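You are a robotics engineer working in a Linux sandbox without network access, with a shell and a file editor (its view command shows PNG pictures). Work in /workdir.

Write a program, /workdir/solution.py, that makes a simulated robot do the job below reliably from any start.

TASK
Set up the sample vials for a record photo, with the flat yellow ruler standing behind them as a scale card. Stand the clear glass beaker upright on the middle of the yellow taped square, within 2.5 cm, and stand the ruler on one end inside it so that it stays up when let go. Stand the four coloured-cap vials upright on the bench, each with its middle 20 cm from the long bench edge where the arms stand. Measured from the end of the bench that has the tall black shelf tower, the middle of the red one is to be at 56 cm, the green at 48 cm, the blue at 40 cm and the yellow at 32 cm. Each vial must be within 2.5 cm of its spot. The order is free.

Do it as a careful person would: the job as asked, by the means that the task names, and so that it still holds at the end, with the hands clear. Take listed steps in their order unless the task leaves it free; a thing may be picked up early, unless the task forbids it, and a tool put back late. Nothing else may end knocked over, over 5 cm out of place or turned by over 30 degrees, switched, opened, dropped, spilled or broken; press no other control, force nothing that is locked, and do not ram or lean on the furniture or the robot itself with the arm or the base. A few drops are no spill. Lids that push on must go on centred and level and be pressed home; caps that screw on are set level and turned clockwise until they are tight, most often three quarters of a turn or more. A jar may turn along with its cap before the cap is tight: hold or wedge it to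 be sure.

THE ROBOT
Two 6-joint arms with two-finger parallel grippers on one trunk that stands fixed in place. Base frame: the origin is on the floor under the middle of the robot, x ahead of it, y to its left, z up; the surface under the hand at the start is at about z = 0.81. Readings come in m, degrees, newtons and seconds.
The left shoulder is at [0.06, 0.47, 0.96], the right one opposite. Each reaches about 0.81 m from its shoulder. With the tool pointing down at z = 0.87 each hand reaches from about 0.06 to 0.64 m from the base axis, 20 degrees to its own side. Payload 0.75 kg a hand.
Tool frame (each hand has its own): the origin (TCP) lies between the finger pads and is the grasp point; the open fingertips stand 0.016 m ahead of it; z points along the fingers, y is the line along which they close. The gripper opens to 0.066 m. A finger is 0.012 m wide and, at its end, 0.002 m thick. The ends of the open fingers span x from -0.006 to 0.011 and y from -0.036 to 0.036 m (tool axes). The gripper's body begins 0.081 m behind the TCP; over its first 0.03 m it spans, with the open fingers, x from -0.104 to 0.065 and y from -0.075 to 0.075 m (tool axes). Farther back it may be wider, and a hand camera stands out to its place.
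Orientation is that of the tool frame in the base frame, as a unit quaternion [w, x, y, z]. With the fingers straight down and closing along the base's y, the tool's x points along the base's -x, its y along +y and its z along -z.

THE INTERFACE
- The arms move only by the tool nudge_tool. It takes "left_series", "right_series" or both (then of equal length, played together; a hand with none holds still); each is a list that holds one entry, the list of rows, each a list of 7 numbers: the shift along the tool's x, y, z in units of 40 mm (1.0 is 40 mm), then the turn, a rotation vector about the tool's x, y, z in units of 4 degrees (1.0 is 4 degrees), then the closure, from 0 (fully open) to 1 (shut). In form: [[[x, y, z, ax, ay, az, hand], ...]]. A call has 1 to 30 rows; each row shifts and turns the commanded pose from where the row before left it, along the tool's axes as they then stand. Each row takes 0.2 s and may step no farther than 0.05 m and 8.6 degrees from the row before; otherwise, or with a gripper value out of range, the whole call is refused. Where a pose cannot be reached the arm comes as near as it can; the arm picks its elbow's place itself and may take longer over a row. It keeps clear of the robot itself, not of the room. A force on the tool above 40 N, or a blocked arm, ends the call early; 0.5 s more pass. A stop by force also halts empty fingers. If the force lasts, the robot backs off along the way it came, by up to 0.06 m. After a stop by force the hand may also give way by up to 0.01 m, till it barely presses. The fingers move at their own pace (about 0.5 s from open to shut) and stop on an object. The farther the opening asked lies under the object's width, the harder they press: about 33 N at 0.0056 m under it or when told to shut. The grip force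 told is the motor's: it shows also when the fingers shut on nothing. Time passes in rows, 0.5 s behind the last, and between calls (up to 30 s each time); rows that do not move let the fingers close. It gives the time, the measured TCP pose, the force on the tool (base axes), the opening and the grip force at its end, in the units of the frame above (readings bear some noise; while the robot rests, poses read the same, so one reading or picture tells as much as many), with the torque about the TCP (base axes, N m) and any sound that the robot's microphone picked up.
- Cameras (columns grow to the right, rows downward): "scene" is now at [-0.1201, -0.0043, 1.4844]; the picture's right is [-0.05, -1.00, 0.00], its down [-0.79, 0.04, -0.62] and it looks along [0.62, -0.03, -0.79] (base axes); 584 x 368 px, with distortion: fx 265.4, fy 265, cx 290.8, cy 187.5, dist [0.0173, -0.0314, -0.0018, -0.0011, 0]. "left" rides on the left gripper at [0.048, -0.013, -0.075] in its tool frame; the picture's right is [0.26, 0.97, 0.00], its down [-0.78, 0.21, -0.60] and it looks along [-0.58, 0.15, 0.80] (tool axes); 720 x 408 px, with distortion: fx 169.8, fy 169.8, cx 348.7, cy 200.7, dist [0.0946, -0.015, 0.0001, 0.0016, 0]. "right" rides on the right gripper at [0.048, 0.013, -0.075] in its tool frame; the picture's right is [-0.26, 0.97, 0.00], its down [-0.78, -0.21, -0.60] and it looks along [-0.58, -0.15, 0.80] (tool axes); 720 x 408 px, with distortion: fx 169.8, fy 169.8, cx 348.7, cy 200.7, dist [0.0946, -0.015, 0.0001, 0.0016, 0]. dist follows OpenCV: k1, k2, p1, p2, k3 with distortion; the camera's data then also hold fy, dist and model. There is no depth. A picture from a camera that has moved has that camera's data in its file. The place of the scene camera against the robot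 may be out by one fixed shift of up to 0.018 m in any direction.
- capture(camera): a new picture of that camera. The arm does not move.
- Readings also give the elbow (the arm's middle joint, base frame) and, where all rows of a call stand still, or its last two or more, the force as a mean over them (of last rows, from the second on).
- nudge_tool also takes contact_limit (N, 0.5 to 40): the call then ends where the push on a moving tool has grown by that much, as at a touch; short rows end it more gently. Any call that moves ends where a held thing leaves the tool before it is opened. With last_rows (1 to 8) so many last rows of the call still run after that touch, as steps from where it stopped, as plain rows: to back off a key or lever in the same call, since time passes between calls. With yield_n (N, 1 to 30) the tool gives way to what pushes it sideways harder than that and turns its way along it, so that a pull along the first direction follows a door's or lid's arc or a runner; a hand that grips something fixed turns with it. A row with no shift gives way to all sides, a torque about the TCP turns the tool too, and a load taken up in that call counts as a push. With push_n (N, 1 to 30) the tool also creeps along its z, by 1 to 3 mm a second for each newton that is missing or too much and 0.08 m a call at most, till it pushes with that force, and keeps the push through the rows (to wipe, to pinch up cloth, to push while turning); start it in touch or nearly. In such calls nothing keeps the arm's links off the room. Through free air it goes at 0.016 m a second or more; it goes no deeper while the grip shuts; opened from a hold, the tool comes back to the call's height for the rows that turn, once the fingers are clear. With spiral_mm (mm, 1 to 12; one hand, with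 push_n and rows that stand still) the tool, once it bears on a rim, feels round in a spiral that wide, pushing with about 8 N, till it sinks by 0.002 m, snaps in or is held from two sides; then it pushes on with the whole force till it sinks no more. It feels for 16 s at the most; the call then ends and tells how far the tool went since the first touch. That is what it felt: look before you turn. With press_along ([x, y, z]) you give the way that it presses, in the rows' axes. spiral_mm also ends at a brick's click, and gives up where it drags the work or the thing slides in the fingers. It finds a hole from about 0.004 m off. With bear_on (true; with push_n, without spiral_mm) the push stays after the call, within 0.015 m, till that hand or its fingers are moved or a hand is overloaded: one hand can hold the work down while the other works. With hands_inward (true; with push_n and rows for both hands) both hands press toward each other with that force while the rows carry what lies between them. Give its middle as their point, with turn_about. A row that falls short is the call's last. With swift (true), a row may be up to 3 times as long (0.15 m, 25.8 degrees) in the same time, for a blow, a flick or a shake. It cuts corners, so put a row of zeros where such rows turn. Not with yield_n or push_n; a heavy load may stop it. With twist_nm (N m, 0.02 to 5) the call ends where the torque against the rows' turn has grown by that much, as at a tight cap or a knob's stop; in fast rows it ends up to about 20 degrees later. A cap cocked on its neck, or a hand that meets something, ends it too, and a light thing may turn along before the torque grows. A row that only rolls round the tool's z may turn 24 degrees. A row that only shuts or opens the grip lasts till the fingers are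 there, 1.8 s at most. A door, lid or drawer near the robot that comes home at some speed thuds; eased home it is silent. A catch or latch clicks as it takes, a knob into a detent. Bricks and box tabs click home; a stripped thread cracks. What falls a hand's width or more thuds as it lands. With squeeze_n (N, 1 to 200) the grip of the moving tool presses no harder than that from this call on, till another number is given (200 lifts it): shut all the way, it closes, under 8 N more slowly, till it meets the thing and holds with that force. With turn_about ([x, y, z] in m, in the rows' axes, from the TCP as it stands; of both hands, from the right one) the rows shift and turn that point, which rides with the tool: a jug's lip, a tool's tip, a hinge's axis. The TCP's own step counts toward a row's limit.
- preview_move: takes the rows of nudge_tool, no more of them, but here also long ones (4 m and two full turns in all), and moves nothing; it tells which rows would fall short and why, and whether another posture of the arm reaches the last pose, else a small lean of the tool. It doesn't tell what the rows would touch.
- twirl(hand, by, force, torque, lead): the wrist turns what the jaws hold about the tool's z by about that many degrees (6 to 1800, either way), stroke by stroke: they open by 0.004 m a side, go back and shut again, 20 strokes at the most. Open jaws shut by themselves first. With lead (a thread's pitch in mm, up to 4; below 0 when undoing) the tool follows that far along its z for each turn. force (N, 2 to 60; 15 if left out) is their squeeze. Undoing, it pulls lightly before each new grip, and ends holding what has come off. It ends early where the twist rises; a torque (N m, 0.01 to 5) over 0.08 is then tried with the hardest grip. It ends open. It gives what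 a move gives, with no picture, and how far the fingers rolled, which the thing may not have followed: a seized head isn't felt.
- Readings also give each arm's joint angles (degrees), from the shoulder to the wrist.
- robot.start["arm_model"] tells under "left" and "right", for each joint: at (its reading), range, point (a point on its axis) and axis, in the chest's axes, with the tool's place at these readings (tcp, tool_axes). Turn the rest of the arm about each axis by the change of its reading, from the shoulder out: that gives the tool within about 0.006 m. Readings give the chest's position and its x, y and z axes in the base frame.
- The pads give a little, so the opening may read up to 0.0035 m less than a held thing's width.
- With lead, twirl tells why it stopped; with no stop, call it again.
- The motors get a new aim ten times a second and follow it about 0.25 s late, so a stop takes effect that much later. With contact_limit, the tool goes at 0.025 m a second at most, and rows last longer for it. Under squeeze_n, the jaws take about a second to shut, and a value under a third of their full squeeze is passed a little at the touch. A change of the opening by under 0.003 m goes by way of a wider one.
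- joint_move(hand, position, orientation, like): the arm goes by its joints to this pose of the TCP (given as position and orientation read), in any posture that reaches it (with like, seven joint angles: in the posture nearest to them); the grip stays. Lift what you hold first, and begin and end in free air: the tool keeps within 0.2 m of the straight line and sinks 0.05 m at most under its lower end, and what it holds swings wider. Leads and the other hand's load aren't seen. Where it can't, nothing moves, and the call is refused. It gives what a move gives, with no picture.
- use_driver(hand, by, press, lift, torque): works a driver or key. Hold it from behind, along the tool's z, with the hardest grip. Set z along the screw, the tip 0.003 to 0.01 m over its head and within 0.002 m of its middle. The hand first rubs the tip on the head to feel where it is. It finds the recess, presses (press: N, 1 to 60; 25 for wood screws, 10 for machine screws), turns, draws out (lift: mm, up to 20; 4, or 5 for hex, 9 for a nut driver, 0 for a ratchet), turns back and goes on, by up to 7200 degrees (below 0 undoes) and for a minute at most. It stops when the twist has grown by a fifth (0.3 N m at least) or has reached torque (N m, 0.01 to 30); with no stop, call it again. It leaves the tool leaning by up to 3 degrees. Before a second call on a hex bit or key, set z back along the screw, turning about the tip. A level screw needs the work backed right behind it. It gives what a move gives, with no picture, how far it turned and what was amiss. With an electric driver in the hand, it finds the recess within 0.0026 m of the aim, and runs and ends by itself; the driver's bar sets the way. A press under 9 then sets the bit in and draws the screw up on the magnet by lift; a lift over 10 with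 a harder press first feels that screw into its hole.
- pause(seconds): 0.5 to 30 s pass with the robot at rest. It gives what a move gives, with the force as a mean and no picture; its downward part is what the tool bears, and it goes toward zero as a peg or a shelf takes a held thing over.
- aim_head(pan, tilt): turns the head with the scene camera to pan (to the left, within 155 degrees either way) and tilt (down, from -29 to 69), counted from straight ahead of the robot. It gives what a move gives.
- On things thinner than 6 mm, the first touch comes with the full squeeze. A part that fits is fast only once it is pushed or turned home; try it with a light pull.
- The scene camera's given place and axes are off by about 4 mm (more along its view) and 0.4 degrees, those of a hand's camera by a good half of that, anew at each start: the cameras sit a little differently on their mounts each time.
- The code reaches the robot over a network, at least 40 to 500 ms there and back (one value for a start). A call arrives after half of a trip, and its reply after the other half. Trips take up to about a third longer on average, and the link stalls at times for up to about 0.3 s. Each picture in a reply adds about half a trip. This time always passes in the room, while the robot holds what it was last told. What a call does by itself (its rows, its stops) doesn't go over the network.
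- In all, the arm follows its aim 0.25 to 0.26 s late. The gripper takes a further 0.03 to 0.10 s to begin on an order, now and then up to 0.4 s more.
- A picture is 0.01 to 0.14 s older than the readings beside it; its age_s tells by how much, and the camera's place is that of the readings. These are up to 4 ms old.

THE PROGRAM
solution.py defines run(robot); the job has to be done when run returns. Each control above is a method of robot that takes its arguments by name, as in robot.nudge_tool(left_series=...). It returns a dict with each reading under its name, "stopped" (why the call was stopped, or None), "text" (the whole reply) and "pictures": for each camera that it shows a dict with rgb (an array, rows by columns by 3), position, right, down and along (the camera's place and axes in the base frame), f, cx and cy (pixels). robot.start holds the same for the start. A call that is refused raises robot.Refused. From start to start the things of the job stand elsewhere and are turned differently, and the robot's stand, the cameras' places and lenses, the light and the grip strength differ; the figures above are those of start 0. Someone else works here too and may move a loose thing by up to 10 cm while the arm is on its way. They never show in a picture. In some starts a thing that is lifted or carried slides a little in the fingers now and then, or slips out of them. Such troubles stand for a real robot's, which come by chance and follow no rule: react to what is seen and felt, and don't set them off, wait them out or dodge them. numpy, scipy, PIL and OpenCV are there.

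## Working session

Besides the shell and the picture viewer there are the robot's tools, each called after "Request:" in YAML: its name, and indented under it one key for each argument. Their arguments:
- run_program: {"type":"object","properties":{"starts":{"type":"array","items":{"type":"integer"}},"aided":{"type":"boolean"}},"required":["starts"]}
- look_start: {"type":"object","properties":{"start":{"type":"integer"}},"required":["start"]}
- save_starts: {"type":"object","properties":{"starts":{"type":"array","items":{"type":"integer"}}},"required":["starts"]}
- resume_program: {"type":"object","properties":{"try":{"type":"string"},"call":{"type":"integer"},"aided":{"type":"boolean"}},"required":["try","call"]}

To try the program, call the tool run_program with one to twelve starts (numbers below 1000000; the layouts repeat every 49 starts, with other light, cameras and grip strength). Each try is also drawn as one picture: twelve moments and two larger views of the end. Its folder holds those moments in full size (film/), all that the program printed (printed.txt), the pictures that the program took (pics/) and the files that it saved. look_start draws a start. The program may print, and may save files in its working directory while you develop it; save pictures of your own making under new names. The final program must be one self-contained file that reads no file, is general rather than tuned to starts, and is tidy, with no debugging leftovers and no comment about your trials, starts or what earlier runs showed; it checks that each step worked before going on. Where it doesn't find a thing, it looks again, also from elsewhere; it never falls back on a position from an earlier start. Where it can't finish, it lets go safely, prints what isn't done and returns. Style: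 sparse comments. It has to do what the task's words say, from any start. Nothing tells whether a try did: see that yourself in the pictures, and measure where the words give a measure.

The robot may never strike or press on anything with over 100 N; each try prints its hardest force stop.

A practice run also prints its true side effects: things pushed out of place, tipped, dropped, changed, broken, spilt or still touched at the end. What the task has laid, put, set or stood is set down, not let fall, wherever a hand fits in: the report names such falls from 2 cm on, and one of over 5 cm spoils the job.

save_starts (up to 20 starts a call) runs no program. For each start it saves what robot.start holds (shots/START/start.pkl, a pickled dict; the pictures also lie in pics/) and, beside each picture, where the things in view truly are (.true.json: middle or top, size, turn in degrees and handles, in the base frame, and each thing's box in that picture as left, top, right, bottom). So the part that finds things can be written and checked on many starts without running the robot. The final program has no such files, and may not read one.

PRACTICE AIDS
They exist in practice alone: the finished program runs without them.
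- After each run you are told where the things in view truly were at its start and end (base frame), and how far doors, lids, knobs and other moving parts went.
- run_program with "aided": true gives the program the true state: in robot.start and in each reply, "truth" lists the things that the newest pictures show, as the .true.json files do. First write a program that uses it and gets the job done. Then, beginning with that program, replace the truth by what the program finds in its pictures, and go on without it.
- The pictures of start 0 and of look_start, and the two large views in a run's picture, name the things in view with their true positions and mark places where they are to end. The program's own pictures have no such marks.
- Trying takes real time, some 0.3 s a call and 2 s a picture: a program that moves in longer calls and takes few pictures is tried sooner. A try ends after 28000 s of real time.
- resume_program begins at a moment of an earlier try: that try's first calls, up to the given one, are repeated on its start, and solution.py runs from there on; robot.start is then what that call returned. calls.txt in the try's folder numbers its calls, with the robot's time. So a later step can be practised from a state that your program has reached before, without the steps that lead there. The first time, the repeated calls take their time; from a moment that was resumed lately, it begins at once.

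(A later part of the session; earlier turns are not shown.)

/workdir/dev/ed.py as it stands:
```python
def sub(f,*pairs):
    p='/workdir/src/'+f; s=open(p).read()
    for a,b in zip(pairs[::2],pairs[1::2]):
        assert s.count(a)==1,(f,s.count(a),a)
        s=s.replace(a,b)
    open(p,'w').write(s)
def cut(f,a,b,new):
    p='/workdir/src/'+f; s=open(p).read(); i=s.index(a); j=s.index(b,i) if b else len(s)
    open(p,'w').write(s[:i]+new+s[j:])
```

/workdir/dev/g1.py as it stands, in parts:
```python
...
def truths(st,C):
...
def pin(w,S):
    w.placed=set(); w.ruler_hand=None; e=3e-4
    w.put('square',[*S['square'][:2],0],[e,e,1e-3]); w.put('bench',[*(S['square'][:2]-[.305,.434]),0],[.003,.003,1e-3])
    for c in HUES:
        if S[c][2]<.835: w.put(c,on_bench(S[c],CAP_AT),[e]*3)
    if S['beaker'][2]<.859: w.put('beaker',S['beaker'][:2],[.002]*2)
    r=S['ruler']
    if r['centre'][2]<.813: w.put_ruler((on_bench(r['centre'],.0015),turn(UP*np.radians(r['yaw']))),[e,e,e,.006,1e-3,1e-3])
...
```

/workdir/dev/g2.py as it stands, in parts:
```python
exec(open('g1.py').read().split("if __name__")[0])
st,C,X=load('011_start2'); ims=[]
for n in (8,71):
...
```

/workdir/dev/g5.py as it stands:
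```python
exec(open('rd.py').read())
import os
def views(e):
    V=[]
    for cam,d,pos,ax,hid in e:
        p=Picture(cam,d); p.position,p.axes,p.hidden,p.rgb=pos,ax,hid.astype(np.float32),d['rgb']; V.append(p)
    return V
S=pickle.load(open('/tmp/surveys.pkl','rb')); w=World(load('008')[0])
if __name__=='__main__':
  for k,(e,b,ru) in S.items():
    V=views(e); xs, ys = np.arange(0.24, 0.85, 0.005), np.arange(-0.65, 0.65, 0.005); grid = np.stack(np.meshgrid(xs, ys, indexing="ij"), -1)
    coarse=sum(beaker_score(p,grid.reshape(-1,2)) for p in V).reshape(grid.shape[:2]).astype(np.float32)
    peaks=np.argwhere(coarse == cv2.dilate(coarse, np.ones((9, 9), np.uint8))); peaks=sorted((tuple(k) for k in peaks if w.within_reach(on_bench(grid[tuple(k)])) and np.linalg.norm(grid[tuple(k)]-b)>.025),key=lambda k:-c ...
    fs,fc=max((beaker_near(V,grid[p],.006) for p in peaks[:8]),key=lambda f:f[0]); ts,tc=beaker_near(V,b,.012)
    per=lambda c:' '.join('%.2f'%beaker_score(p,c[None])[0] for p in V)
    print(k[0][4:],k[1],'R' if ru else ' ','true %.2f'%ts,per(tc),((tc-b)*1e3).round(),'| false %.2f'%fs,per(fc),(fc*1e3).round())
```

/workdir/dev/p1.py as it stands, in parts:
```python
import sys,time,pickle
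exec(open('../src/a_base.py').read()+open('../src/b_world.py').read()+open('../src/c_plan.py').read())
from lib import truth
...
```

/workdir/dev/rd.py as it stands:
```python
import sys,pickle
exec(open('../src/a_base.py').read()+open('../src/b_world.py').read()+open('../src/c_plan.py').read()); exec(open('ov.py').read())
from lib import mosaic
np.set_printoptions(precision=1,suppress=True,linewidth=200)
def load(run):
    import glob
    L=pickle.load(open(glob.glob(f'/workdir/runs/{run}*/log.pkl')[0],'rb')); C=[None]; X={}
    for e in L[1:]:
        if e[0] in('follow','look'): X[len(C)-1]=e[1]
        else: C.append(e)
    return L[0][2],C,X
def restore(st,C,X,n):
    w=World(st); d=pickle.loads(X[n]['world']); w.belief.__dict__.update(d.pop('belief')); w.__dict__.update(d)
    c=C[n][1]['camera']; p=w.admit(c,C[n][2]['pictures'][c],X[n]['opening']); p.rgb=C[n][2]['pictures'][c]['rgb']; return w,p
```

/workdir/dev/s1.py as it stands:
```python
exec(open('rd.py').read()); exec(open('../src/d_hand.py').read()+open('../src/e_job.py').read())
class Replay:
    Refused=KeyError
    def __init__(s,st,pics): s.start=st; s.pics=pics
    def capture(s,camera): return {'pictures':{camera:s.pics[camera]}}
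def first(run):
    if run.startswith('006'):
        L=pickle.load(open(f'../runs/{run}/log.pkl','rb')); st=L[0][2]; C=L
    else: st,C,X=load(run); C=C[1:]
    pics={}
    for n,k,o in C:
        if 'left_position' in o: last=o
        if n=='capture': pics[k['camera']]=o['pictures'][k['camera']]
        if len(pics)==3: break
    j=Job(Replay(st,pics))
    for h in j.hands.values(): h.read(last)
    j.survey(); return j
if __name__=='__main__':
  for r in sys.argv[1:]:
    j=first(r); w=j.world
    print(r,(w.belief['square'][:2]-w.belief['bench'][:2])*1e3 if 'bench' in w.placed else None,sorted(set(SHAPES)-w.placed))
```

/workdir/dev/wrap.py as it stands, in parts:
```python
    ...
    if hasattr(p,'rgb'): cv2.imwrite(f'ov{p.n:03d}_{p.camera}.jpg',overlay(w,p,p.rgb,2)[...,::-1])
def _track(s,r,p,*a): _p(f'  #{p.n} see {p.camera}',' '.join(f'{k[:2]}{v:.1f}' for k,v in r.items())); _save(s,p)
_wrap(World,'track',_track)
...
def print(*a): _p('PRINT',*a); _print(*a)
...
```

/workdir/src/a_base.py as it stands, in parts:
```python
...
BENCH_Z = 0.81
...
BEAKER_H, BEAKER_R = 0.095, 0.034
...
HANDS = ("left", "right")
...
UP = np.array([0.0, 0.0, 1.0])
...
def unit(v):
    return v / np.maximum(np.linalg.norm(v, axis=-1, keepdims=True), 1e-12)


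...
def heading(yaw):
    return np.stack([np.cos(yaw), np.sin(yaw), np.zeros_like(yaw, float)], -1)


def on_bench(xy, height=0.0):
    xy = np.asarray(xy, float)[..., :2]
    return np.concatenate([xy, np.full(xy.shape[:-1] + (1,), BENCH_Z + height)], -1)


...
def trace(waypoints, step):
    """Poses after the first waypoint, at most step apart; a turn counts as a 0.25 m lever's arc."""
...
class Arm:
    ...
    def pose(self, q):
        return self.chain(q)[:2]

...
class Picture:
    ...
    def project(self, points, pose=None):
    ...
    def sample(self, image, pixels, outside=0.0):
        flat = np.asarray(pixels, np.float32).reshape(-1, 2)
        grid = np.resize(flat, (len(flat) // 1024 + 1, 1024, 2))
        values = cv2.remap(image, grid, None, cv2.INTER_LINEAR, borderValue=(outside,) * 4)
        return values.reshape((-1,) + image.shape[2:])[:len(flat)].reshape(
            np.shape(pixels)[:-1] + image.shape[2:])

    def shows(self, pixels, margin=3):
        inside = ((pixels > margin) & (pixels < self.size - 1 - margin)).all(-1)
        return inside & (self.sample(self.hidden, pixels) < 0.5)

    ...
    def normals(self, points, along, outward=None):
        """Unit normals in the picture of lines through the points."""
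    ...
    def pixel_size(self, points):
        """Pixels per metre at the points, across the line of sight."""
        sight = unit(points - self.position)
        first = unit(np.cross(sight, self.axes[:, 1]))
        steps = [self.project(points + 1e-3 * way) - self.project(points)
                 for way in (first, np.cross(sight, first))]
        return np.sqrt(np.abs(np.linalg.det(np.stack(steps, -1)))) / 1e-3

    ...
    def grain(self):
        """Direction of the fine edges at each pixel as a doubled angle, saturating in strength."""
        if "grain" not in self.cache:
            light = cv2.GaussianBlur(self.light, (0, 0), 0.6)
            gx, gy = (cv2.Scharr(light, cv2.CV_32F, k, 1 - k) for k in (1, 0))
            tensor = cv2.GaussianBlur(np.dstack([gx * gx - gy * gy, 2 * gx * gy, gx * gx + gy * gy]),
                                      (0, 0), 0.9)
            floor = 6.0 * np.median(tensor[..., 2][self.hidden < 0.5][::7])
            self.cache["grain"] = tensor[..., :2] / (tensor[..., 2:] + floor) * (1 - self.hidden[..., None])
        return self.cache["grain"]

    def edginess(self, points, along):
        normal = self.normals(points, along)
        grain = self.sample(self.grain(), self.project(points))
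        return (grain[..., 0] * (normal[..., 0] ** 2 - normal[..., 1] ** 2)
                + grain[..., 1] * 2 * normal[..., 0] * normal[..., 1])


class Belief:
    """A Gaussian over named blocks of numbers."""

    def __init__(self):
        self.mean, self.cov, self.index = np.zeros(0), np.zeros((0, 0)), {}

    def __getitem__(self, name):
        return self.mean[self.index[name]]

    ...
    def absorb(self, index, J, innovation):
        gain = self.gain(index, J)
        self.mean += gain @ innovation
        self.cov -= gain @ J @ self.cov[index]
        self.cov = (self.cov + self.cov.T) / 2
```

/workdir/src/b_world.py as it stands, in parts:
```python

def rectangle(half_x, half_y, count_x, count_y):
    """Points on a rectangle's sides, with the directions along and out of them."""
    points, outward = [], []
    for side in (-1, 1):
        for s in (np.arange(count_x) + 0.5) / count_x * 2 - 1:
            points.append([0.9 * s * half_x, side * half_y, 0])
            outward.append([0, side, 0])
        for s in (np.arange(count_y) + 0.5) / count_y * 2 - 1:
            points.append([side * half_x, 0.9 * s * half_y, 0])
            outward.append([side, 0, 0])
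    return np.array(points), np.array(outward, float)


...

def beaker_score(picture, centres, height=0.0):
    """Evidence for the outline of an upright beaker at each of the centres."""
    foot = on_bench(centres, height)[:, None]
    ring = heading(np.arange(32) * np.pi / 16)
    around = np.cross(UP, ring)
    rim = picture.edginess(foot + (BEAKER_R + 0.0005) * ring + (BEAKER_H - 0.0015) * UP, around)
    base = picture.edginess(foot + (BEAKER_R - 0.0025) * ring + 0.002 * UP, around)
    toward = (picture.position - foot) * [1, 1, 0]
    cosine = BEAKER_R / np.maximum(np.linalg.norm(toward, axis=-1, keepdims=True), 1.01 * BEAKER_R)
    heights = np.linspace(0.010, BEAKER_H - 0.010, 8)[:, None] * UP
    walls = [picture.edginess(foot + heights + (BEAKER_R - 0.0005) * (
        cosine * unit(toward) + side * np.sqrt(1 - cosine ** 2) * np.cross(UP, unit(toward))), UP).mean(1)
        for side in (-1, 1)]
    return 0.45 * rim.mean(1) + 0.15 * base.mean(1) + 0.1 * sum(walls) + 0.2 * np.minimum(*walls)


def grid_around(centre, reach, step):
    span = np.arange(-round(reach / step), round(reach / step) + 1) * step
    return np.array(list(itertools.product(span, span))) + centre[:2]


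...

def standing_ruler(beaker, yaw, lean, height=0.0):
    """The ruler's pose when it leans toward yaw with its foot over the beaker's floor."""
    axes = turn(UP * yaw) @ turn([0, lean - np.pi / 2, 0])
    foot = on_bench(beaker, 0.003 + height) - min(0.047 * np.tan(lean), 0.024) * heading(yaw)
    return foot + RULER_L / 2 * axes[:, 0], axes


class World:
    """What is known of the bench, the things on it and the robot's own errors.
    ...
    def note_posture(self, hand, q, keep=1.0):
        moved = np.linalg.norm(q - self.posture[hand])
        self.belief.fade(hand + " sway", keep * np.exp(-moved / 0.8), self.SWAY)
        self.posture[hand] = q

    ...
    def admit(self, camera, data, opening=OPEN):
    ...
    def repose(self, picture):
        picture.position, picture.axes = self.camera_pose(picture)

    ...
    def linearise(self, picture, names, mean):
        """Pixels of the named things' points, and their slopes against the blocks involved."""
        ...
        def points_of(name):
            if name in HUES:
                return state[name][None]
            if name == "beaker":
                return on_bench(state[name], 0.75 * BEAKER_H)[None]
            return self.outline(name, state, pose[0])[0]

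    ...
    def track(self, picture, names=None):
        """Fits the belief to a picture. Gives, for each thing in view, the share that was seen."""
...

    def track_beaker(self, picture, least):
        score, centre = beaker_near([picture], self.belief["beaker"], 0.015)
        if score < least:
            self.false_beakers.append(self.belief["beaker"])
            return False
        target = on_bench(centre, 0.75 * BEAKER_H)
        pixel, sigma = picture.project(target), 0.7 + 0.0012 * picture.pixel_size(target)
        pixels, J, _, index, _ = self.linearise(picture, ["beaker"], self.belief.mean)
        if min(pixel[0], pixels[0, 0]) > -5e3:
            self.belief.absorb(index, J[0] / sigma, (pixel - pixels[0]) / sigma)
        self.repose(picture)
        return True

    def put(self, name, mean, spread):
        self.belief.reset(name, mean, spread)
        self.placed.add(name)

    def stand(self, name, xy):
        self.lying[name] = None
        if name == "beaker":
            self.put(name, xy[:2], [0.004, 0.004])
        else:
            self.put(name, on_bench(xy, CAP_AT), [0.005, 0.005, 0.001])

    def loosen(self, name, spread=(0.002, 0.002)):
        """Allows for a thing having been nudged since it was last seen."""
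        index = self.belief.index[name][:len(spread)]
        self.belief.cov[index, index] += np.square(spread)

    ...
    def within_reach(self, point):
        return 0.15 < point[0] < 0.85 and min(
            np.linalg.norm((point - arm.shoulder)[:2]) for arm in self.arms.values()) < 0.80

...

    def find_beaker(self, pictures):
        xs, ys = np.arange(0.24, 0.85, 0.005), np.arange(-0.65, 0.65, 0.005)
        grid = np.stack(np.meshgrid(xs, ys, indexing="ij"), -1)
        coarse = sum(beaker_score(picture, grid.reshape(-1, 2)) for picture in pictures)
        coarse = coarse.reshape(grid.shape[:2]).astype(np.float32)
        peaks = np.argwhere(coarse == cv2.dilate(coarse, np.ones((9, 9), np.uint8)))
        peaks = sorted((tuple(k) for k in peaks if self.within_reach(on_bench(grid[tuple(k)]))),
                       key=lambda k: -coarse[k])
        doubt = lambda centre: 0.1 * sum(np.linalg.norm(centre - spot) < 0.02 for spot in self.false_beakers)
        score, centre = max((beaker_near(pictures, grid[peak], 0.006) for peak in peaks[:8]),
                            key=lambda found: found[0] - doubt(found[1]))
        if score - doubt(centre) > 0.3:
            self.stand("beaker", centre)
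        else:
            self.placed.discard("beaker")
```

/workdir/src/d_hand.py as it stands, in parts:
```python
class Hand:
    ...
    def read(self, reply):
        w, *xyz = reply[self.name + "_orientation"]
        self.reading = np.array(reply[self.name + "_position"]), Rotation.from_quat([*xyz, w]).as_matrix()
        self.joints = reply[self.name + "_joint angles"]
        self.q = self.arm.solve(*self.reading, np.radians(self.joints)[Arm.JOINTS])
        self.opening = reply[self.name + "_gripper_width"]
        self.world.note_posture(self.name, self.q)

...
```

View /workdir/view/a.png

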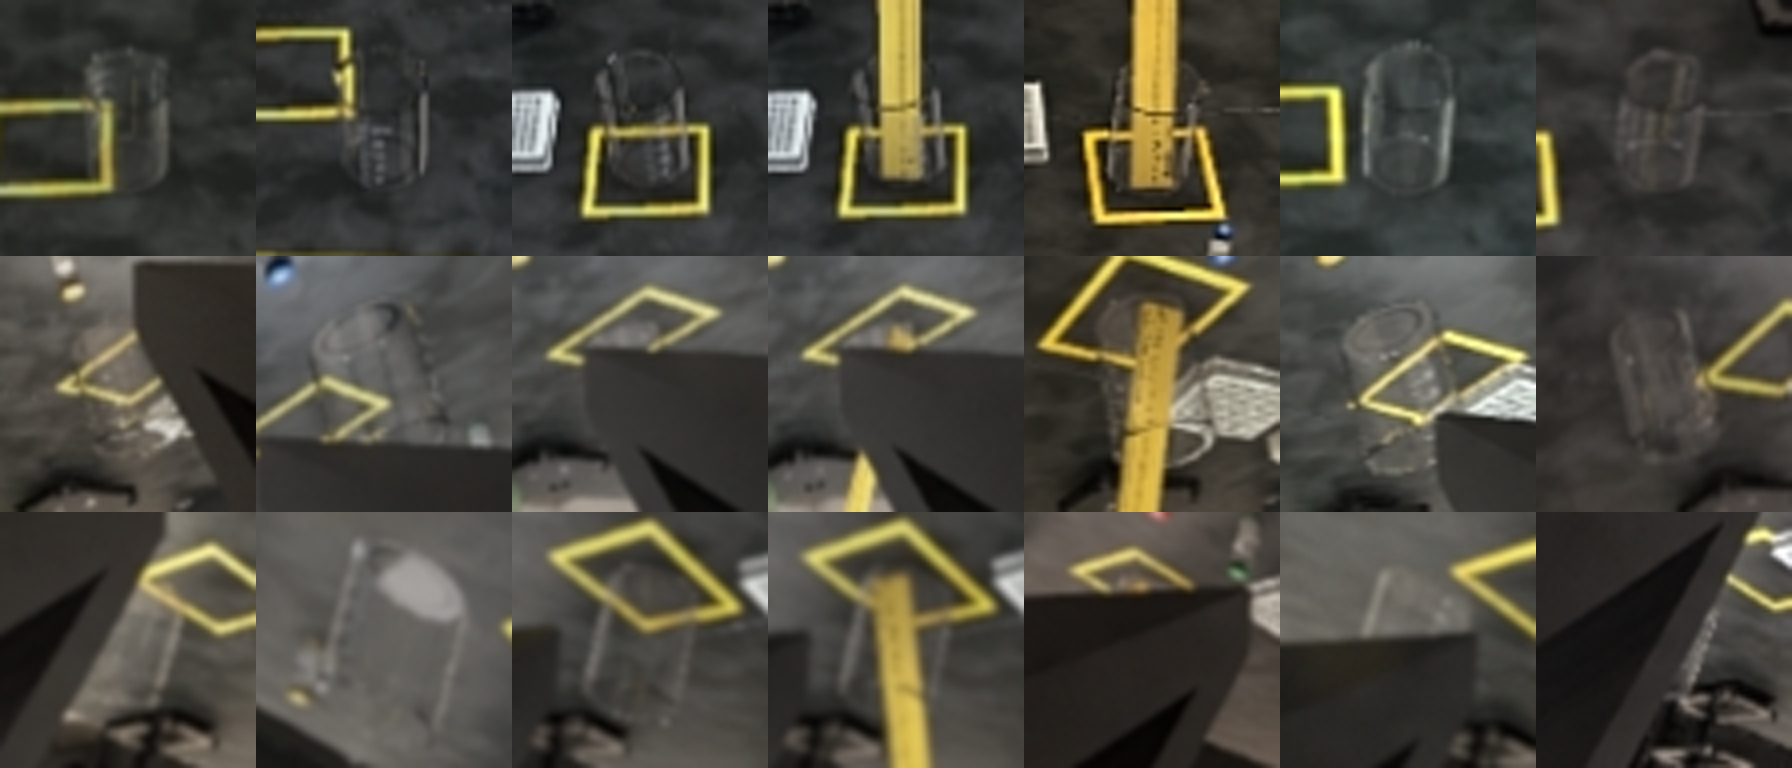

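```bash
cd /workdir/dev; export OMP_NUM_THREADS=1 OPENBLAS_NUM_THREADS=1; cat > g6.py <<'E'
exec(open('g5.py').read().split("if __name__")[0])
def parts(picture, centres, height=0.0):
    foot = on_bench(centres, height)[:, None]
    toward = (picture.position - foot) * [1, 1, 0]; t=unit(toward); s=np.cross(UP,t)
    a=(np.arange(32)+.5)*np.pi/16; ring=np.cos(a)[:,None]*t+np.sin(a)[:,None]*s; around=np.cross(UP,ring)
    cosine = BEAKER_R / np.maximum(np.linalg.norm(toward, axis=-1, keepdims=True), 1.01 * BEAKER_R)
    heights = np.linspace(0.010, BEAKER_H - 0.010, 8)[:, None] * UP
    P=[foot + (BEAKER_R + 0.0005) * ring + (BEAKER_H - 0.0015) * UP, foot + (BEAKER_R - 0.0025) * ring + 0.002 * UP]+[foot + heights + (BEAKER_R - 0.0005) * (cosine * t + side * np.sqrt(1 - cosine ** 2) * s) for side in (-1,1)]
    P=np.concatenate(P,1); A=np.concatenate([around,around,np.broadcast_to(UP,(len(foot),16,3))],1)
    px=picture.project(P); g=picture.grain()
    if 'y' not in picture.cache:
        picture.cache['y']=cv2.dilate((picture.vivid['yellow']>.12).astype(np.float32),np.ones((5,5),np.uint8))
        l=cv2.GaussianBlur(picture.light,(0,0),1.2); picture.cache['strong']=cv2.morphologyEx(l,cv2.MORPH_GRADIENT,np.ones((5,5),np.uint8))
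    return np.stack([picture.edginess(P,A),picture.shows(px),picture.sample(picture.cache['y'],px),picture.sample(picture.cache['strong'],px),picture.sample(np.linalg.norm(g,axis=2),px)],-1).astype(np.float16)
D={}
for k,(e,b,ru) in S.items():
    V=views(e); xs, ys = np.arange(0.24, 0.85, 0.005), np.arange(-0.65, 0.65, 0.005); grid = np.stack(np.meshgrid(xs, ys, indexing="ij"), -1)
    sc=[beaker_score(p,grid.reshape(-1,2)).reshape(grid.shape[:2]).astype(np.float32) for p in V]; F=[]
    for coarse,cnt in ((sum(sc),25),(sc[0],15),(sc[0]*2+sc[1]+sc[2],15)):
        peaks=np.argwhere(coarse == cv2.dilate(coarse, np.ones((7, 7), np.uint8))); F+=sorted((tuple(k) for k in peaks if w.within_reach(on_bench(grid[tuple(k)])) and np.linalg.norm(grid[tuple(k)]-b)>.035),key=lambda k:-coarse[k])[:cnt]
    fc=np.vstack([grid_around(grid[f],.002,.002) for f in set(F)]); tc=grid_around(b+[.004,0],.010,.002)
    D[k]=(np.stack([parts(p,tc) for p in V],1),np.stack([parts(p,fc) for p in V],1),tc-b,fc,ru)
pickle.dump(D,open('/tmp/parts.pkl','wb'))
E
python3 g6.py; cat > g7.py <<'E'
import pickle,numpy as np
np.set_printoptions(precision=2,suppress=True,linewidth=200)
D=pickle.load(open('/tmp/parts.pkl','rb'))
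def test(name,f):
    r=[];t=[];fa=[]
    for k,(T,F,dt,fc,ru) in D.items():
        a,b=f(T.astype(np.float32)),f(F.astype(np.float32)); t.append(a.max()); fa.append(b.max())
    t,fa=np.array(t),np.array(fa); ru=np.array([d[4] for d in D.values()]); q=t/fa
    print(name,'free ratio',np.sort(q[~ru])[:5],'med %.2f'%np.median(q[~ru]),'tmin %.2f fmax %.2f'%(t[~ru].min(),fa.max()),'| ruler',np.sort(q[ru])[:3],'tmin %.2f'%t[ru].min())
def old(X,w=(1,1,1)):
    e=X[...,0]; W=[e[...,64:72].mean(-1),e[...,72:].mean(-1)]
    return (.45*e[...,:32].mean(-1)+.15*e[...,32:64].mean(-1)+.1*sum(W)+.2*np.minimum(*W))@np.array(w)
def mk(w=(2,1,1),yel=1,strong=9,clip=1,soft=.3,base=.15,low=0,wall=.4):
    def f(X):
        e=X[...,0]; ok=X[...,1]*(1-yel*X[...,2]); e=e*np.clip((strong+.3-X[...,3])/.3,0,1)
        sec=lambda a:a.reshape(*a.shape[:-1],20,4).mean(-1)
        s=np.minimum(sec(e*ok)/np.maximum(sec(ok),.3),clip); o=sec(ok)
        wt=np.r_[[(1-wall-base)/8]*8,[base/8]*8,[wall/4]*4]
        m=(s*o)@wt/((o@wt+soft)/(1+soft)); sd=np.sqrt((((s-m[...,None])**2)*o)@wt/(o@wt+.1))
        return (m-low*sd*(o@wt))@np.array(w)/sum(w)
    return f
if __name__=='__main__':
    test('old',old); test('old2',lambda X:old(X,(2,1,1))); test('scene',lambda X:old(X,(1,0,0)))
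    for kw in [{},dict(yel=0),dict(strong=.5),dict(strong=.8),dict(clip=.5),dict(clip=.35),dict(low=.3),dict(low=.6),dict(base=.25),dict(wall=.25),dict(soft=1),dict(w=(3,1,1)),dict(strong=.5,clip=.5,low=.3)]: test(str(kw),mk(**kw))
E
python3 g7.py
```

```text
old free ratio [1.1  1.23 1.28 1.51 1.53] med 1.68 tmin 0.47 fmax 0.60 | ruler [0.9  0.92 0.93] tmin 0.39
old2 free ratio [1.11 1.33 1.59 1.68 1.87] med 1.98 tmin 0.77 fmax 0.88 | ruler [1.02 1.02 1.05] tmin 0.59
scene free ratio [0.98 1.09 1.13 1.33 1.41] med 1.83 tmin 0.23 fmax 0.44 | ruler [0.61 0.61 0.61] tmin 0.20
{} free ratio [1.05 1.2  1.38 1.44 1.59] med 1.69 tmin 0.27 fmax 0.27 | ruler [0.98 1.12 1.13] tmin 0.19
{'yel': 0} free ratio [1.17 1.3  1.34 1.38 1.57] med 1.59 tmin 0.24 fmax 0.27 | ruler [0.75 0.77 0.88] tmin 0.16
{'strong': 0.5} free ratio [1.62 1.67 1.69 1.72 1.88] med 2.21 tmin 0.26 fmax 0.18 | ruler [1.36 1.45 1.57] tmin 0.19
{'strong': 0.8} free ratio [1.09 1.21 1.66 1.69 1.78] med 1.90 tmin 0.27 fmax 0.25 | ruler [1.34 1.36 1.36] tmin 0.19
{'clip': 0.5} free ratio [1.14 1.22 1.39 1.41 1.52] med 1.69 tmin 0.23 fmax 0.21 | ruler [1.05 1.07 1.33] tmin 0.16
{'clip': 0.35} free ratio [1.03 1.17 1.18 1.28 1.4 ] med 1.55 tmin 0.17 fmax 0.19 | ruler [1.03 1.04 1.23] tmin 0.13
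{'low': 0.3} free ratio [1.12 1.24 1.37 1.47 1.7 ] med 1.99 tmin 0.22 fmax 0.21 | ruler [1.42 1.5  1.74] tmin 0.17
{'low': 0.6} free ratio [1.24 1.31 1.33 1.52 1.63] med 2.65 tmin 0.17 fmax 0.17 | ruler [2.01 2.27 2.43] tmin 0.15
{'base': 0.25} free ratio [1.12 1.29 1.37 1.44 1.52] med 1.74 tmin 0.28 fmax 0.26 | ruler [0.99 1.15 1.17] tmin 0.18
{'wall': 0.25} free ratio [0.96 1.04 1.23 1.4  1.44] med 1.59 tmin 0.23 fmax 0.26 | ruler [0.84 0.93 0.93] tmin 0.19
{'soft': 1} free ratio [0.98 1.21 1.5  1.52 1.53] med 1.68 tmin 0.23 fmax 0.27 | ruler [0.75 0.85 0.86] tmin 0.14
{'w': (3, 1, 1)} free ratio [1.17 1.34 1.52 1.54 1.72] med 1.92 tmin 0.28 fmax 0.30 | ruler [0.92 0.97 1.03] tmin 0.20
{'strong': 0.5, 'clip': 0.5, 'low': 0.3} free ratio [1.54 1.54 1.58 1.67 1.67] med 2.41 tmin 0.18 fmax 0.15 | ruler [1.73 1.87 1.97] tmin 0.14
```

```bash
cd /workdir/dev; python3 - <<'E'
exec(open('g7.py').read().split("if __name__")[0])
for kw in [dict(strong=.35),dict(strong=.25),dict(strong=.5,low=.5),dict(strong=.35,low=.3),dict(strong=.35,low=.6),dict(strong=.35,low=.4,w=(3,1,1)),dict(strong=.35,low=.4,w=(3,1,1),wall=.5),dict(strong=.35,low=.4,w=(3,1,1),base=.25),dict(strong=.35,low=.4,w=(3,1,1),base=.25,soft=.5),dict(strong=.35,low=.4,w=(1,0,0),base=.25),dict(strong=.35,low=.4,w=(3,1,1),base=.25,yel=0)]: test(str(kw),mk(**kw))
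f=mk(strong=.35,low=.4,w=(3,1,1),base=.25)
for k,(T,F,dt,fc,ru) in D.items():
    a,b=f(T.astype(np.float32)),f(F.astype(np.float32)); print(k[0][9:],'%.2f/%.2f'%(a.max(),b.max()),(dt[a.argmax()]*1e3).round().astype(int),end='; ')
E
```

```text
{'strong': 0.35} free ratio [1.48 1.5  1.6  1.77 1.87] med 2.16 tmin 0.19 fmax 0.16 | ruler [1.45 1.59 1.69] tmin 0.17
{'strong': 0.25} free ratio [1.24 1.3  1.34 1.47 1.7 ] med 1.90 tmin 0.13 fmax 0.15 | ruler [1.44 1.51 1.65] tmin 0.13
{'strong': 0.5, 'low': 0.5} free ratio [1.65 1.72 1.78 1.8  1.85] med 3.11 tmin 0.16 fmax 0.14 | ruler [2.69 2.69 2.83] tmin 0.16
{'strong': 0.35, 'low': 0.3} free ratio [1.46 1.54 1.64 1.9  2.02] med 2.62 tmin 0.13 fmax 0.14 | ruler [2.03 2.39 2.59] tmin 0.15
{'strong': 0.35, 'low': 0.6} free ratio [1.43 1.45 1.66 1.7  1.79] med 3.43 tmin 0.08 fmax 0.12 | ruler [3.85 4.12 4.12] tmin 0.13
{'strong': 0.35, 'low': 0.4, 'w': (3, 1, 1)} free ratio [1.63 1.66 1.69 1.92 2.03] med 2.60 tmin 0.11 fmax 0.13 | ruler [2.41 2.62 2.86] tmin 0.15
{'strong': 0.35, 'low': 0.4, 'w': (3, 1, 1), 'wall': 0.5} free ratio [1.64 1.66 2.02 2.05 2.08] med 3.15 tmin 0.13 fmax 0.13 | ruler [3.02 3.22 3.3 ] tmin 0.16
{'strong': 0.35, 'low': 0.4, 'w': (3, 1, 1), 'base': 0.25} free ratio [1.71 1.78 1.85 1.96 2.2 ] med 2.78 tmin 0.12 fmax 0.12 | ruler [2.78 2.9  2.99] tmin 0.15
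{'strong': 0.35, 'low': 0.4, 'w': (3, 1, 1), 'base': 0.25, 'soft': 0.5} free ratio [1.84 1.85 1.93 2.08 2.43] med 2.74 tmin 0.12 fmax 0.11 | ruler [2.38 2.48 2.55] tmin 0.12
{'strong': 0.35, 'low': 0.4, 'w': (1, 0, 0), 'base': 0.25} free ratio [1.12 1.39 1.71 1.78 1.84] med 2.12 tmin 0.11 fmax 0.17 | ruler [2.12 2.14 2.24] tmin 0.20
{'strong': 0.35, 'low': 0.4, 'w': (3, 1, 1), 'base': 0.25, 'yel': 0} free ratio [1.83 2.47 2.63 2.78 2.78] med 3.33 tmin 0.11 fmax 0.11 | ruler [1.79 1.83 1.98] tmin 0.09
0 0.29/0.07 [4 4]; 0 0.24/0.04 [ 2 -4]; 0 0.26/0.04 [ 4 -2]; 0 0.20/0.04 [6 4]; 0 0.21/0.03 [6 4]; 0 0.19/0.03 [4 4]; 2 0.21/0.07 [ 4 -4]; 2 0.21/0.07 [ 2 -6]; 2 0.22/0.08 [ 0 -4]; 2 0.25/0.07 [ 2 -2]; 2 0.26/0.06 [ 6 -4]; 5 0.22/0.09 [8 6]; 5 0.22/0.09 [4 2]; 5 0.19/0.10 [12  0]; 5 0.21/0.06 [14 -4]; 5 0.21/0.05 [12 -4]; 5 0.21/0.06 [12 -4]; 11 0.31/0.11 [6 0]; 11 0.27/0.04 [ 0 -2]; 11 0.15/0.06 [2 2]; 11 0.15/0.05 [8 0]; 11 0.15/0.05 [0 0]; 1 0.20/0.07 [-4  6]; 3 0.19/0.06 [6 4]; 7 0.12/0.07 [6 8]; 9 0.17/0.10 [-6 -6]; 10 0.24/0.12 [4 4]; 16 0.22/0.10 [6 4]; 17 0.25/0.10 [10  4]; 
```

```bash
cd /workdir/dev; python3 - <<'E'
exec(open('g7.py').read().split("if __name__")[0])
def mk2(strong=.5,floor=0.,low=.4,w=(3,1,1),wt=(.35,.25,.4),yel=0):
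    def f(X):
        e=X[...,0]*(floor+(1-floor)*np.clip((strong+.3-X[...,3])/.3,0,1))*(1-yel*X[...,2])
        s=e.reshape(*e.shape[:-1],20,4).mean(-1); W=np.r_[[wt[0]/8]*8,[wt[1]/8]*8,[wt[2]/4]*4]
        m=s@W; sd=np.sqrt((s-m[...,None])**2@W)
        return (m-low*sd)@np.array(w)/sum(w)
    return f
for kw in [{},dict(floor=.3),dict(floor=.5),dict(strong=.35),dict(strong=.35,floor=.3),dict(strong=.35,floor=.3,low=0),dict(strong=.35,floor=.3,low=.7),dict(strong=.35,floor=.3,w=(2,1,1)),dict(strong=.35,floor=.3,w=(1,1,1)),dict(strong=.35,floor=.3,wt=(.3,.2,.5)),dict(strong=.2,floor=.3)]: test(str(kw),mk2(**kw))
f=mk2(strong=.35,floor=.3)
for k,(T,F,dt,fc,ru) in D.items():
    a,b=f(T.astype(np.float32)),f(F.astype(np.float32)); print(k[0][9:],'%.2f/%.2f'%(a.max(),b.max()),(dt[a.argmax()]*1e3).round().astype(int),end='; ')
E
```

```text
{} free ratio [1.92 2.41 2.59 2.64 2.67] med 3.10 tmin 0.10 fmax 0.11 | ruler [1.7  1.94 2.03] tmin 0.09
{'floor': 0.3} free ratio [1.42 2.23 2.45 2.59 2.68] med 3.12 tmin 0.09 fmax 0.10 | ruler [1.55 1.64 1.65] tmin 0.09
{'floor': 0.5} free ratio [1.27 2.21 2.31 2.4  2.52] med 3.14 tmin 0.09 fmax 0.11 | ruler [1.34 1.43 1.45] tmin 0.08
{'strong': 0.35} free ratio [1.75 2.07 2.46 2.47 2.53] med 3.19 tmin 0.09 fmax 0.10 | ruler [1.67 1.92 2.01] tmin 0.06
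{'strong': 0.35, 'floor': 0.3} free ratio [1.34 2.14 2.23 2.4  2.47] med 3.25 tmin 0.08 fmax 0.10 | ruler [1.42 1.6  1.67] tmin 0.08
{'strong': 0.35, 'floor': 0.3, 'low': 0} free ratio [1.41 1.64 1.67 1.76 1.88] med 2.02 tmin 0.19 fmax 0.19 | ruler [1.41 1.43 1.44] tmin 0.16
{'strong': 0.35, 'floor': 0.3, 'low': 0.7} free ratio [-50.37 -32.85 -21.59 -11.36   0.58] med 5.28 tmin 0.01 fmax 0.04 | ruler [-7.23 -3.07 -0.95] tmin 0.01
{'strong': 0.35, 'floor': 0.3, 'w': (2, 1, 1)} free ratio [1.44 2.19 2.27 2.41 2.74] med 3.25 tmin 0.07 fmax 0.09 | ruler [1.36 1.38 1.43] tmin 0.07
{'strong': 0.35, 'floor': 0.3, 'w': (1, 1, 1)} free ratio [1.25 2.03 2.23 2.27 2.46] med 3.00 tmin 0.05 fmax 0.08 | ruler [0.78 0.82 1.05] tmin 0.06
{'strong': 0.35, 'floor': 0.3, 'wt': (0.3, 0.2, 0.5)} free ratio [1.74 2.28 2.39 2.49 2.53] med 3.45 tmin 0.10 fmax 0.10 | ruler [1.76 1.76 1.88] tmin 0.09
{'strong': 0.2, 'floor': 0.3} free ratio [1.02 2.06 2.12 2.12 2.16] med 2.92 tmin 0.05 fmax 0.08 | ruler [1.04 1.05 1.05] tmin 0.05
0 0.29/0.07 [4 4]; 0 0.19/0.04 [ 4 -2]; 0 0.21/0.05 [4 2]; 0 0.08/0.03 [4 0]; 0 0.08/0.03 [4 0]; 0 0.08/0.04 [0 0]; 2 0.19/0.09 [ 4 -4]; 2 0.19/0.08 [ 4 -4]; 2 0.19/0.08 [4 4]; 2 0.21/0.08 [2 0]; 2 0.10/0.07 [6 0]; 5 0.21/0.07 [8 4]; 5 0.15/0.05 [4 0]; 5 0.16/0.04 [10 -2]; 5 0.08/0.05 [ 8 -4]; 5 0.08/0.05 [ 8 -4]; 5 0.09/0.05 [ 8 -4]; 11 0.27/0.10 [4 0]; 11 0.22/0.04 [2 0]; 11 0.08/0.05 [4 2]; 11 0.08/0.05 [4 0]; 11 0.08/0.05 [2 0]; 1 0.22/0.07 [-4  4]; 3 0.21/0.05 [6 2]; 7 0.17/0.05 [2 0]; 9 0.16/0.07 [ 0 -4]; 10 0.21/0.06 [4 4]; 16 0.08/0.06 [6 2]; 17 0.24/0.06 [10  2]; 
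```

```bash
cd /workdir/dev; export OMP_NUM_THREADS=1 OPENBLAS_NUM_THREADS=1; python3 - <<'E'
from ed import *
cut('b_world.py','def beaker_score','def standing_ruler','''def beaker_score(picture, feet, faint=False):
    """Evidence for an upright beaker's rim, base and walls, even all round, at each of the feet.

    With faint, only edges as weak as those of far-off glass count.
    """
    feet = feet[:, None]
    level = (picture.position - feet) * [1, 1, 0]
    toward, aside = unit(level), np.cross(UP, unit(level))
    angles = (np.arange(32)[:, None] + 0.5) * np.pi / 16
    ring = np.cos(angles) * toward + np.sin(angles) * aside
    cosine = BEAKER_R / np.maximum(np.linalg.norm(level, axis=-1, keepdims=True), 1.01 * BEAKER_R)
    walls = [np.linspace(0.010, BEAKER_H - 0.010, 8)[:, None] * UP
             + (BEAKER_R - 0.0005) * (cosine * toward + side * np.sqrt(1 - cosine ** 2) * aside) for side in (-1, 1)]
    points = feet + np.concatenate([(BEAKER_R + 0.0005) * ring + (BEAKER_H - 0.0015) * UP,
                                    (BEAKER_R - 0.0025) * ring + 0.002 * UP, *walls], 1)
    along = np.concatenate([np.cross(UP, ring)] * 2 + [np.broadcast_to(UP, ring[:, :16].shape)], 1)
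    edges, shown = picture.edginess(points, along, faint)
    arcs, shown = (values.reshape(-1, 20, 4).mean(2) for values in (edges, shown))
    weights = np.repeat([0.35 / 8, 0.25 / 8, 0.4 / 4], [8, 8, 4]) * (np.ones_like(shown) if faint else 0.15 + 0.85 * shown)
    weights /= weights.sum(1, keepdims=True)
    mean = (arcs * weights).sum(1)
    return mean - 0.4 * np.sqrt(((arcs - mean[:, None]) ** 2 * weights).sum(1))


def best_near(score, centre, reach, step):
    """The highest score on a grid round the centre, refined once, and where it is."""
    for _ in range(2):
        spans = [np.arange(-round(r / step), round(r / step) + 1) * step for r in reach]
        grid = centre + np.array(list(itertools.product(*spans)))
        scores = score(grid)
        centre, reach, step = grid[scores.argmax()], np.minimum(reach, step), step / 3
    return scores.max(), centre


''')
cut('b_world.py','    def track_beaker','    def put(','''    def track_beaker(self, picture, reach):
        """Fits the belief to the beaker's outline in a close picture, if it is there."""
        believed = on_bench(self.belief["beaker"])
        score, foot = best_near(lambda feet: beaker_score(picture, feet), believed, [reach] * 3, reach / 9)
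        if score < 0.2:
            self.false_beakers.append(believed)
            return False
        marks = foot + BEAKER_MARKS
        found = picture.project(marks)
        pixels, J, _, index, _ = self.linearise(picture, ["beaker"], self.belief.mean)
        usable = picture.shows(found, -40) & (pixels[:, 0] > -5e3)
        sigma = (1.0 + 0.002 * picture.pixel_size(marks))[usable, None]
        self.belief.absorb(index, (J[usable] / sigma[..., None]).reshape(-1, len(index)),
                           ((found - pixels)[usable] / sigma).ravel())
        self.repose(picture)
        return True

''')
sub('b_world.py','return on_bench(state[name], 0.75 * BEAKER_H)[None]','return on_bench(state[name]) + BEAKER_MARKS',
'''

def rectangle(''','''

BEAKER_MARKS = np.vstack([BEAKER_R * heading(np.arange(4) * np.pi / 2) + BEAKER_H * UP, 0.5 * BEAKER_H * UP, 0 * UP])


def rectangle(''')
cut('b_world.py','    def find_beaker',None,'''    def find_beaker(self, pictures):
        """Picks the likeliest outline, favouring the last known place over those found empty."""
        weights = np.array([3.0 if picture.camera == "scene" else 1.0 for picture in pictures])
        score = lambda feet, faint=True: weights @ [beaker_score(p, feet, faint) for p in pictures] / weights.sum()
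        grid = on_bench(np.stack(np.meshgrid(np.arange(0.24, 0.85, 0.005), np.arange(-0.65, 0.65, 0.005)), -1))
        coarse = score(grid.reshape(-1, 3)).reshape(grid.shape[:2]).astype(np.float32)
        peaks = coarse == cv2.dilate(coarse, np.ones((9, 9), np.uint8))
        spots = [spot for spot in grid[peaks][np.argsort(-coarse[peaks])] if self.within_reach(spot)][:8]
        last = [on_bench(self.belief["beaker"])] if "beaker" in self.placed else []
        near = lambda foot, others: sum(np.linalg.norm(foot - other) < 0.025 for other in others)
        found = [best_near(score, spot, [0.006, 0.006, 0], 0.002) for spot in spots + last]
        merit, foot = max(((fit + 0.03 * near(foot, last) - 0.04 * near(foot, self.false_beakers), foot)
                           for fit, foot in found), key=lambda f: f[0])
        if merit > 0.06:
            self.stand("beaker", best_near(lambda feet: score(feet, False), foot, [0.006, 0.006, 0], 0.002)[1])
        else:
            self.placed.discard("beaker")
''')
cut('a_base.py','    def edginess','class Belief','''    def edginess(self, points, along, faint):
        """How well edges run along lines through the points, and which points the picture shows."""
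        pixels, normal = self.project(points), self.normals(points, along)
        grain = self.sample(self.grain(), pixels)
        fit = (grain[..., 0] * (normal[..., 0] ** 2 - normal[..., 1] ** 2)
               + grain[..., 1] * 2 * normal[..., 0] * normal[..., 1])
        return fit * (grain[..., 2] if faint else 1), self.shows(pixels)


''')
sub('a_base.py','''            self.cache["grain"] = tensor[..., :2] / (tensor[..., 2:] + floor) * (1 - self.hidden[..., None])
''','''            contrast = cv2.morphologyEx(cv2.GaussianBlur(self.light, (0, 0), 1.2), cv2.MORPH_GRADIENT, np.ones((5, 5)))
            self.cache["grain"] = np.dstack([tensor[..., :2] / (tensor[..., 2:] + floor) * (1 - self.hidden[..., None]),
                                             np.clip((0.8 - contrast) / 0.3, 0, 1)])
''','"""Direction of the fine edges at each pixel as a doubled angle, saturating in strength."""','"""Per pixel, the fine edges\' direction as a doubled angle, and how faint they are."""')
E
cat > g8.py <<'E'
exec(open('g1.py').read().split("if __name__")[0])
rng=np.random.default_rng(0)
for run in sys.argv[1:]:
    st,C,X=load(run); TR=truths(st,C); T=open(__import__('glob').glob(f'../runs/{run}*/trace.txt')[0]).read().split('\n')
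    ns=[int(T[i-1].split()[0][1:]) for i,l in enumerate(T) if l.startswith('     beaker')]
    for n in ns:
        w,p=restore(st,C,X,n); w.loosen('beaker'); w.track(p); b=on_bench(w.belief['beaker']); reach=.018 if X[n]['opening']>.06 else .007
        f=lambda feet:beaker_score(p,feet); s,foot=best_near(f,b,[reach]*3,reach/9)
        F=[best_near(f,b+d*heading(a),[reach]*3,reach/6)[0] for d in (.04,.08) for a in np.arange(6)*1.047]
        print(run[9:],n,'%.0f'%(X[n]['opening']*1e3),'score %.2f'%s,((foot-b)*1e3).round(),'false',np.round(np.sort(F)[-2:]*100),'truth-b',((TR[n]['beaker']-b)[:2]*1e3).round())
E
python3 g8.py 011_start{0,2,5,11}
```

```text
0 8 66 score 0.55 [-6. -5.  5.] false [31. 34.] truth-b [-3. -4.]
0 11 28 score 0.49 [-6. -4.  4.] false [13. 14.] truth-b [-3. -4.]
0 14 28 score 0.55 [-1. -1.  2.] false [26. 28.] truth-b [-2. -1.]
0 33 66 score 0.67 [-8. -3.  3.] false [46. 46.] truth-b [-6. -0.]
0 36 28 score 0.53 [-3. -1.  2.] false [16. 17.] truth-b [-2. -1.]
0 39 28 score 0.58 [-2. -3.  2.] false [29. 31.] truth-b [-1. -2.]
0 57 66 score 0.67 [-7. -4.  3.] false [44. 53.] truth-b [-5. -1.]
0 60 28 score 0.48 [-3. -3.  3.] false [13. 15.] truth-b [-3. -3.]
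0 63 28 score 0.57 [-1. -2.  2.] false [28. 29.] truth-b [-2. -2.]
2 8 66 score 0.45 [-9.  3.  3.] false [29. 33.] truth-b [-6. -0.]
2 15 66 score 0.43 [-19.  -5. -20.] false [20. 42.] truth-b [-8. -1.]
2 118 66 score 0.47 [-8.  1.  3.] false [28. 32.] truth-b [-3. -1.]
2 121 28 score 0.36 [ 7. -1. -4.] false [ 9. 14.] truth-b [ 2. -1.]
2 131 66 score 0.03 [-17.  -6.  -1.] false [16. 16.] truth-b [236.  21.]
2 162 66 score 0.46 [-5.  0.  3.] false [29. 31.] truth-b [-3. -2.]
2 165 28 score 0.36 [ 3.  1. -0.] false [10. 11.] truth-b [-1.  1.]
2 168 28 score 0.48 [-2.  3.  1.] false [23. 28.] truth-b [-2.  1.]
5 8 66 score 0.48 [-3. -3. -1.] false [26. 27.] truth-b [-8. -2.]
5 11 28 score 0.51 [ 2. -0.  1.] false [17. 27.] truth-b [-6. -0.]
5 15 28 score 0.42 [-3. -0. -1.] false [24. 28.] truth-b [-7. -0.]
5 34 66 score 0.41 [-3.  0.  3.] false [36. 37.] truth-b [-6.  1.]
5 37 28 score 0.33 [ 1.  3. -3.] false [14. 15.] truth-b [-8.  6.]
5 40 28 score 0.55 [-4.  5.  2.] false [22. 23.] truth-b [-11.   6.]
11 8 66 score 0.50 [-8.  7. -3.] false [41. 43.] truth-b [-5. -2.]
11 11 28 score 0.39 [-4.  0. -2.] false [17. 19.] truth-b [-1. -3.]
11 14 28 score 0.56 [-0.  0.  1.] false [28. 32.] truth-b [ 0. -3.]
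11 63 66 score 0.17 [-14.   5.   7.] false [21. 22.] truth-b [-220. -547.]
11 96 66 score 0.05 [  3.  10. -19.] false [ 6. 10.] truth-b [-188.   80.]
```

```bash
cd /workdir/dev; export OMP_NUM_THREADS=1 OPENBLAS_NUM_THREADS=1; cat > g9.py <<'E'
exec(open('g1.py').read().split("if __name__")[0])
src=open('../src/b_world.py').read(); src=src[src.index('def beaker_score'):src.index('def best_near')]
src=src.replace('(BEAKER_R - 0.0005) *','PP[0] *').replace('(BEAKER_R + 0.0005)','PP[1]').replace('(BEAKER_H - 0.0015)','PP[2]').replace('(BEAKER_R - 0.0025)','PP[3]').replace('0.002 * UP','PP[4] * UP'); exec(src)
PP=np.array([33.5,34.5,93.5,31.5,2])/1e3; cases=[]
for run,ns in [('011_start0',[8,11,14,33,36,39,57,60,63]),('011_start2',[162,165,168]),('011_start5',[8,11,15,34,37,40]),('011_start11',[8,11,14])]:
    st,C,X=load(run)
    for n in ns:
        w,p=restore(st,C,X,n); w.loosen('beaker'); w.track(p); b=on_bench(w.belief['beaker']); cases.append([p,best_near(lambda f:beaker_score(p,f),b,[.01]*3,.002)[1],X[n]['opening']>.06])
def ev(keep=False):
    R=[best_near(lambda f:beaker_score(c[0],f),c[1],[.0024]*3,.0012) for c in cases]
    if keep:
        for c,r in zip(cases,R): c[1]=r[1]
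    return np.mean([r[0] for r in R]),np.mean([r[1][2]-BENCH_Z for r,c in zip(R,cases) if c[2]])*1e3,np.mean([r[1][2]-BENCH_Z for r,c in zip(R,cases) if not c[2]])*1e3
best=ev(True); print(best)
for it in range(3):
    for k in range(5):
        for d in (.0007,-.0007):
            while True:
                PP[k]+=d; r=ev()
                if r[0]>best[0]+.001: best=ev(True)
                else: PP[k]-=d; break
    print(PP*1e3,best)
E
python3 g9.py
```

```text
(np.float64(0.4985166658027909), np.float64(1.8095238095238322), np.float64(1.7619047619047503))
[33.5 34.5 93.5 32.2  2. ] (np.float64(0.5000098288920255), np.float64(2.0952380952380865), np.float64(1.761904761904758))
[33.5 34.5 93.5 32.2  2. ] (np.float64(0.5000098288920255), np.float64(2.0952380952380865), np.float64(1.761904761904758))
[33.5 34.5 93.5 32.2  2. ] (np.float64(0.5000098288920255), np.float64(2.0952380952380865), np.float64(1.761904761904758))
```

```bash
cd /workdir/dev; export OMP_NUM_THREADS=1 OPENBLAS_NUM_THREADS=1; python3 - <<'E'
from ed import *
sub('b_world.py','(BEAKER_R - 0.0025) * ring','(BEAKER_R - 0.002) * ring',
'''        score, foot = best_near(lambda feet: beaker_score(picture, feet), believed, [reach] * 3, reach / 9)
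        if score < 0.2:''','''        score, foot = best_near(lambda feet: beaker_score(picture, feet) - 400 * (feet[:, 2] - BENCH_Z) ** 2,
                                believed, [reach] * 3, reach / 9)
        if score < 0.23:''')
E
cat > g10.py <<'E'
exec(open('g1.py').read().split("if __name__")[0]); exec(open('s1.py').read().split("if __name__")[0].split('\n',1)[0].split('; ')[1]+'\n'+open('s1.py').read().split("if __name__")[0].split('\n',1)[1])
for run in sys.argv[1:]:
    st,C,X=load(run); TR=truths(st,C); j=first(run); w=j.world; ref=World(st); Q={h:[] for h in HANDS}
    for n in range(1,len(C)):
        cam=C[n][1].get('camera')
        if cam in HANDS and (X[n]['opening']>.06 or .036<X[n]['opening']<.045):
            pin(ref,TR[n]); p=ref.admit(cam,C[n][2]['pictures'][cam],X[n]['opening']); ref.track(p)
            if abs(p.joints[2]-2.3)>.06: Q[cam].append(p.joints)
    def report(tag):
        s=''; sq=w.belief['square'][:2]-TR[4]['square'][:2]
        for h in HANDS:
            if not Q[h]: continue
            E=np.array([w.arms[h].pose(q+w.belief[h])[0]-ref.arms[h].pose(q+ref.belief[h])[0]-[*sq,0] for q in Q[h]])*1e3
            s+=f' {h[0]} max {np.abs(E).max(0).round()}'
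        print(run[9:],tag,'sq',(sq*1e3).round(),s)
    report('one ')
    for h in HANDS:
        w.note_posture(h,w.arms[h].zero); s=w.track(w.admit(h,st['pictures'][h])); print('    ',h,' '.join(f'{k[:2]}{v:.1f}' for k,v in s.items()),end='')
    print(); report('both')
E
python3 g10.py 011_start{0,2,5,11}
```

```text
0 one  sq [3. 1.]  l max [4. 1. 1.] r max [2. 2. 6.]
     left sq1.0 ru0.9 be0.6 re1.0 gr1.0 bl0.0     right sq1.0 ru1.0 be0.8 re1.0 ye1.0 bl1.0
0 both sq [2. 1.]  l max [1. 3. 1.] r max [1. 2. 2.]
2 one  sq [ 8. -1.]  l max [13. 11. 11.] r max [7. 1. 3.]
     left sq0.6 ru1.0 be0.4 re1.0 ye1.0 gr1.0 bl1.0     right sq1.0 ru1.0 be0.8 re1.0 ye1.0 gr1.0 bl1.0
2 both sq [4. 0.]  l max [1. 2. 2.] r max [3. 0. 0.]
5 one  sq [8. 1.]  l max [15. 16.  8.] r max [ 4. 13.  4.]
     left sq1.0 ru0.9 be0.4 gr1.0     right sq1.0 ru1.0 be0.8 re1.0 ye1.0 bl1.0
5 both sq [ 9. -1.]  l max [2. 5. 3.] r max [2. 3. 2.]
11 one  sq [ 2. -0.]  l max [ 2. 17.  0.] r max [11. 11.  4.]
     left sq0.6 ru0.2 be0.0 re1.0 gr1.0     right sq0.0 ru1.0 be0.9 re1.0 ye1.0 gr1.0 bl1.0
11 both sq [ 1. -2.]  l max [2. 0. 3.] r max [4. 6. 2.]
```

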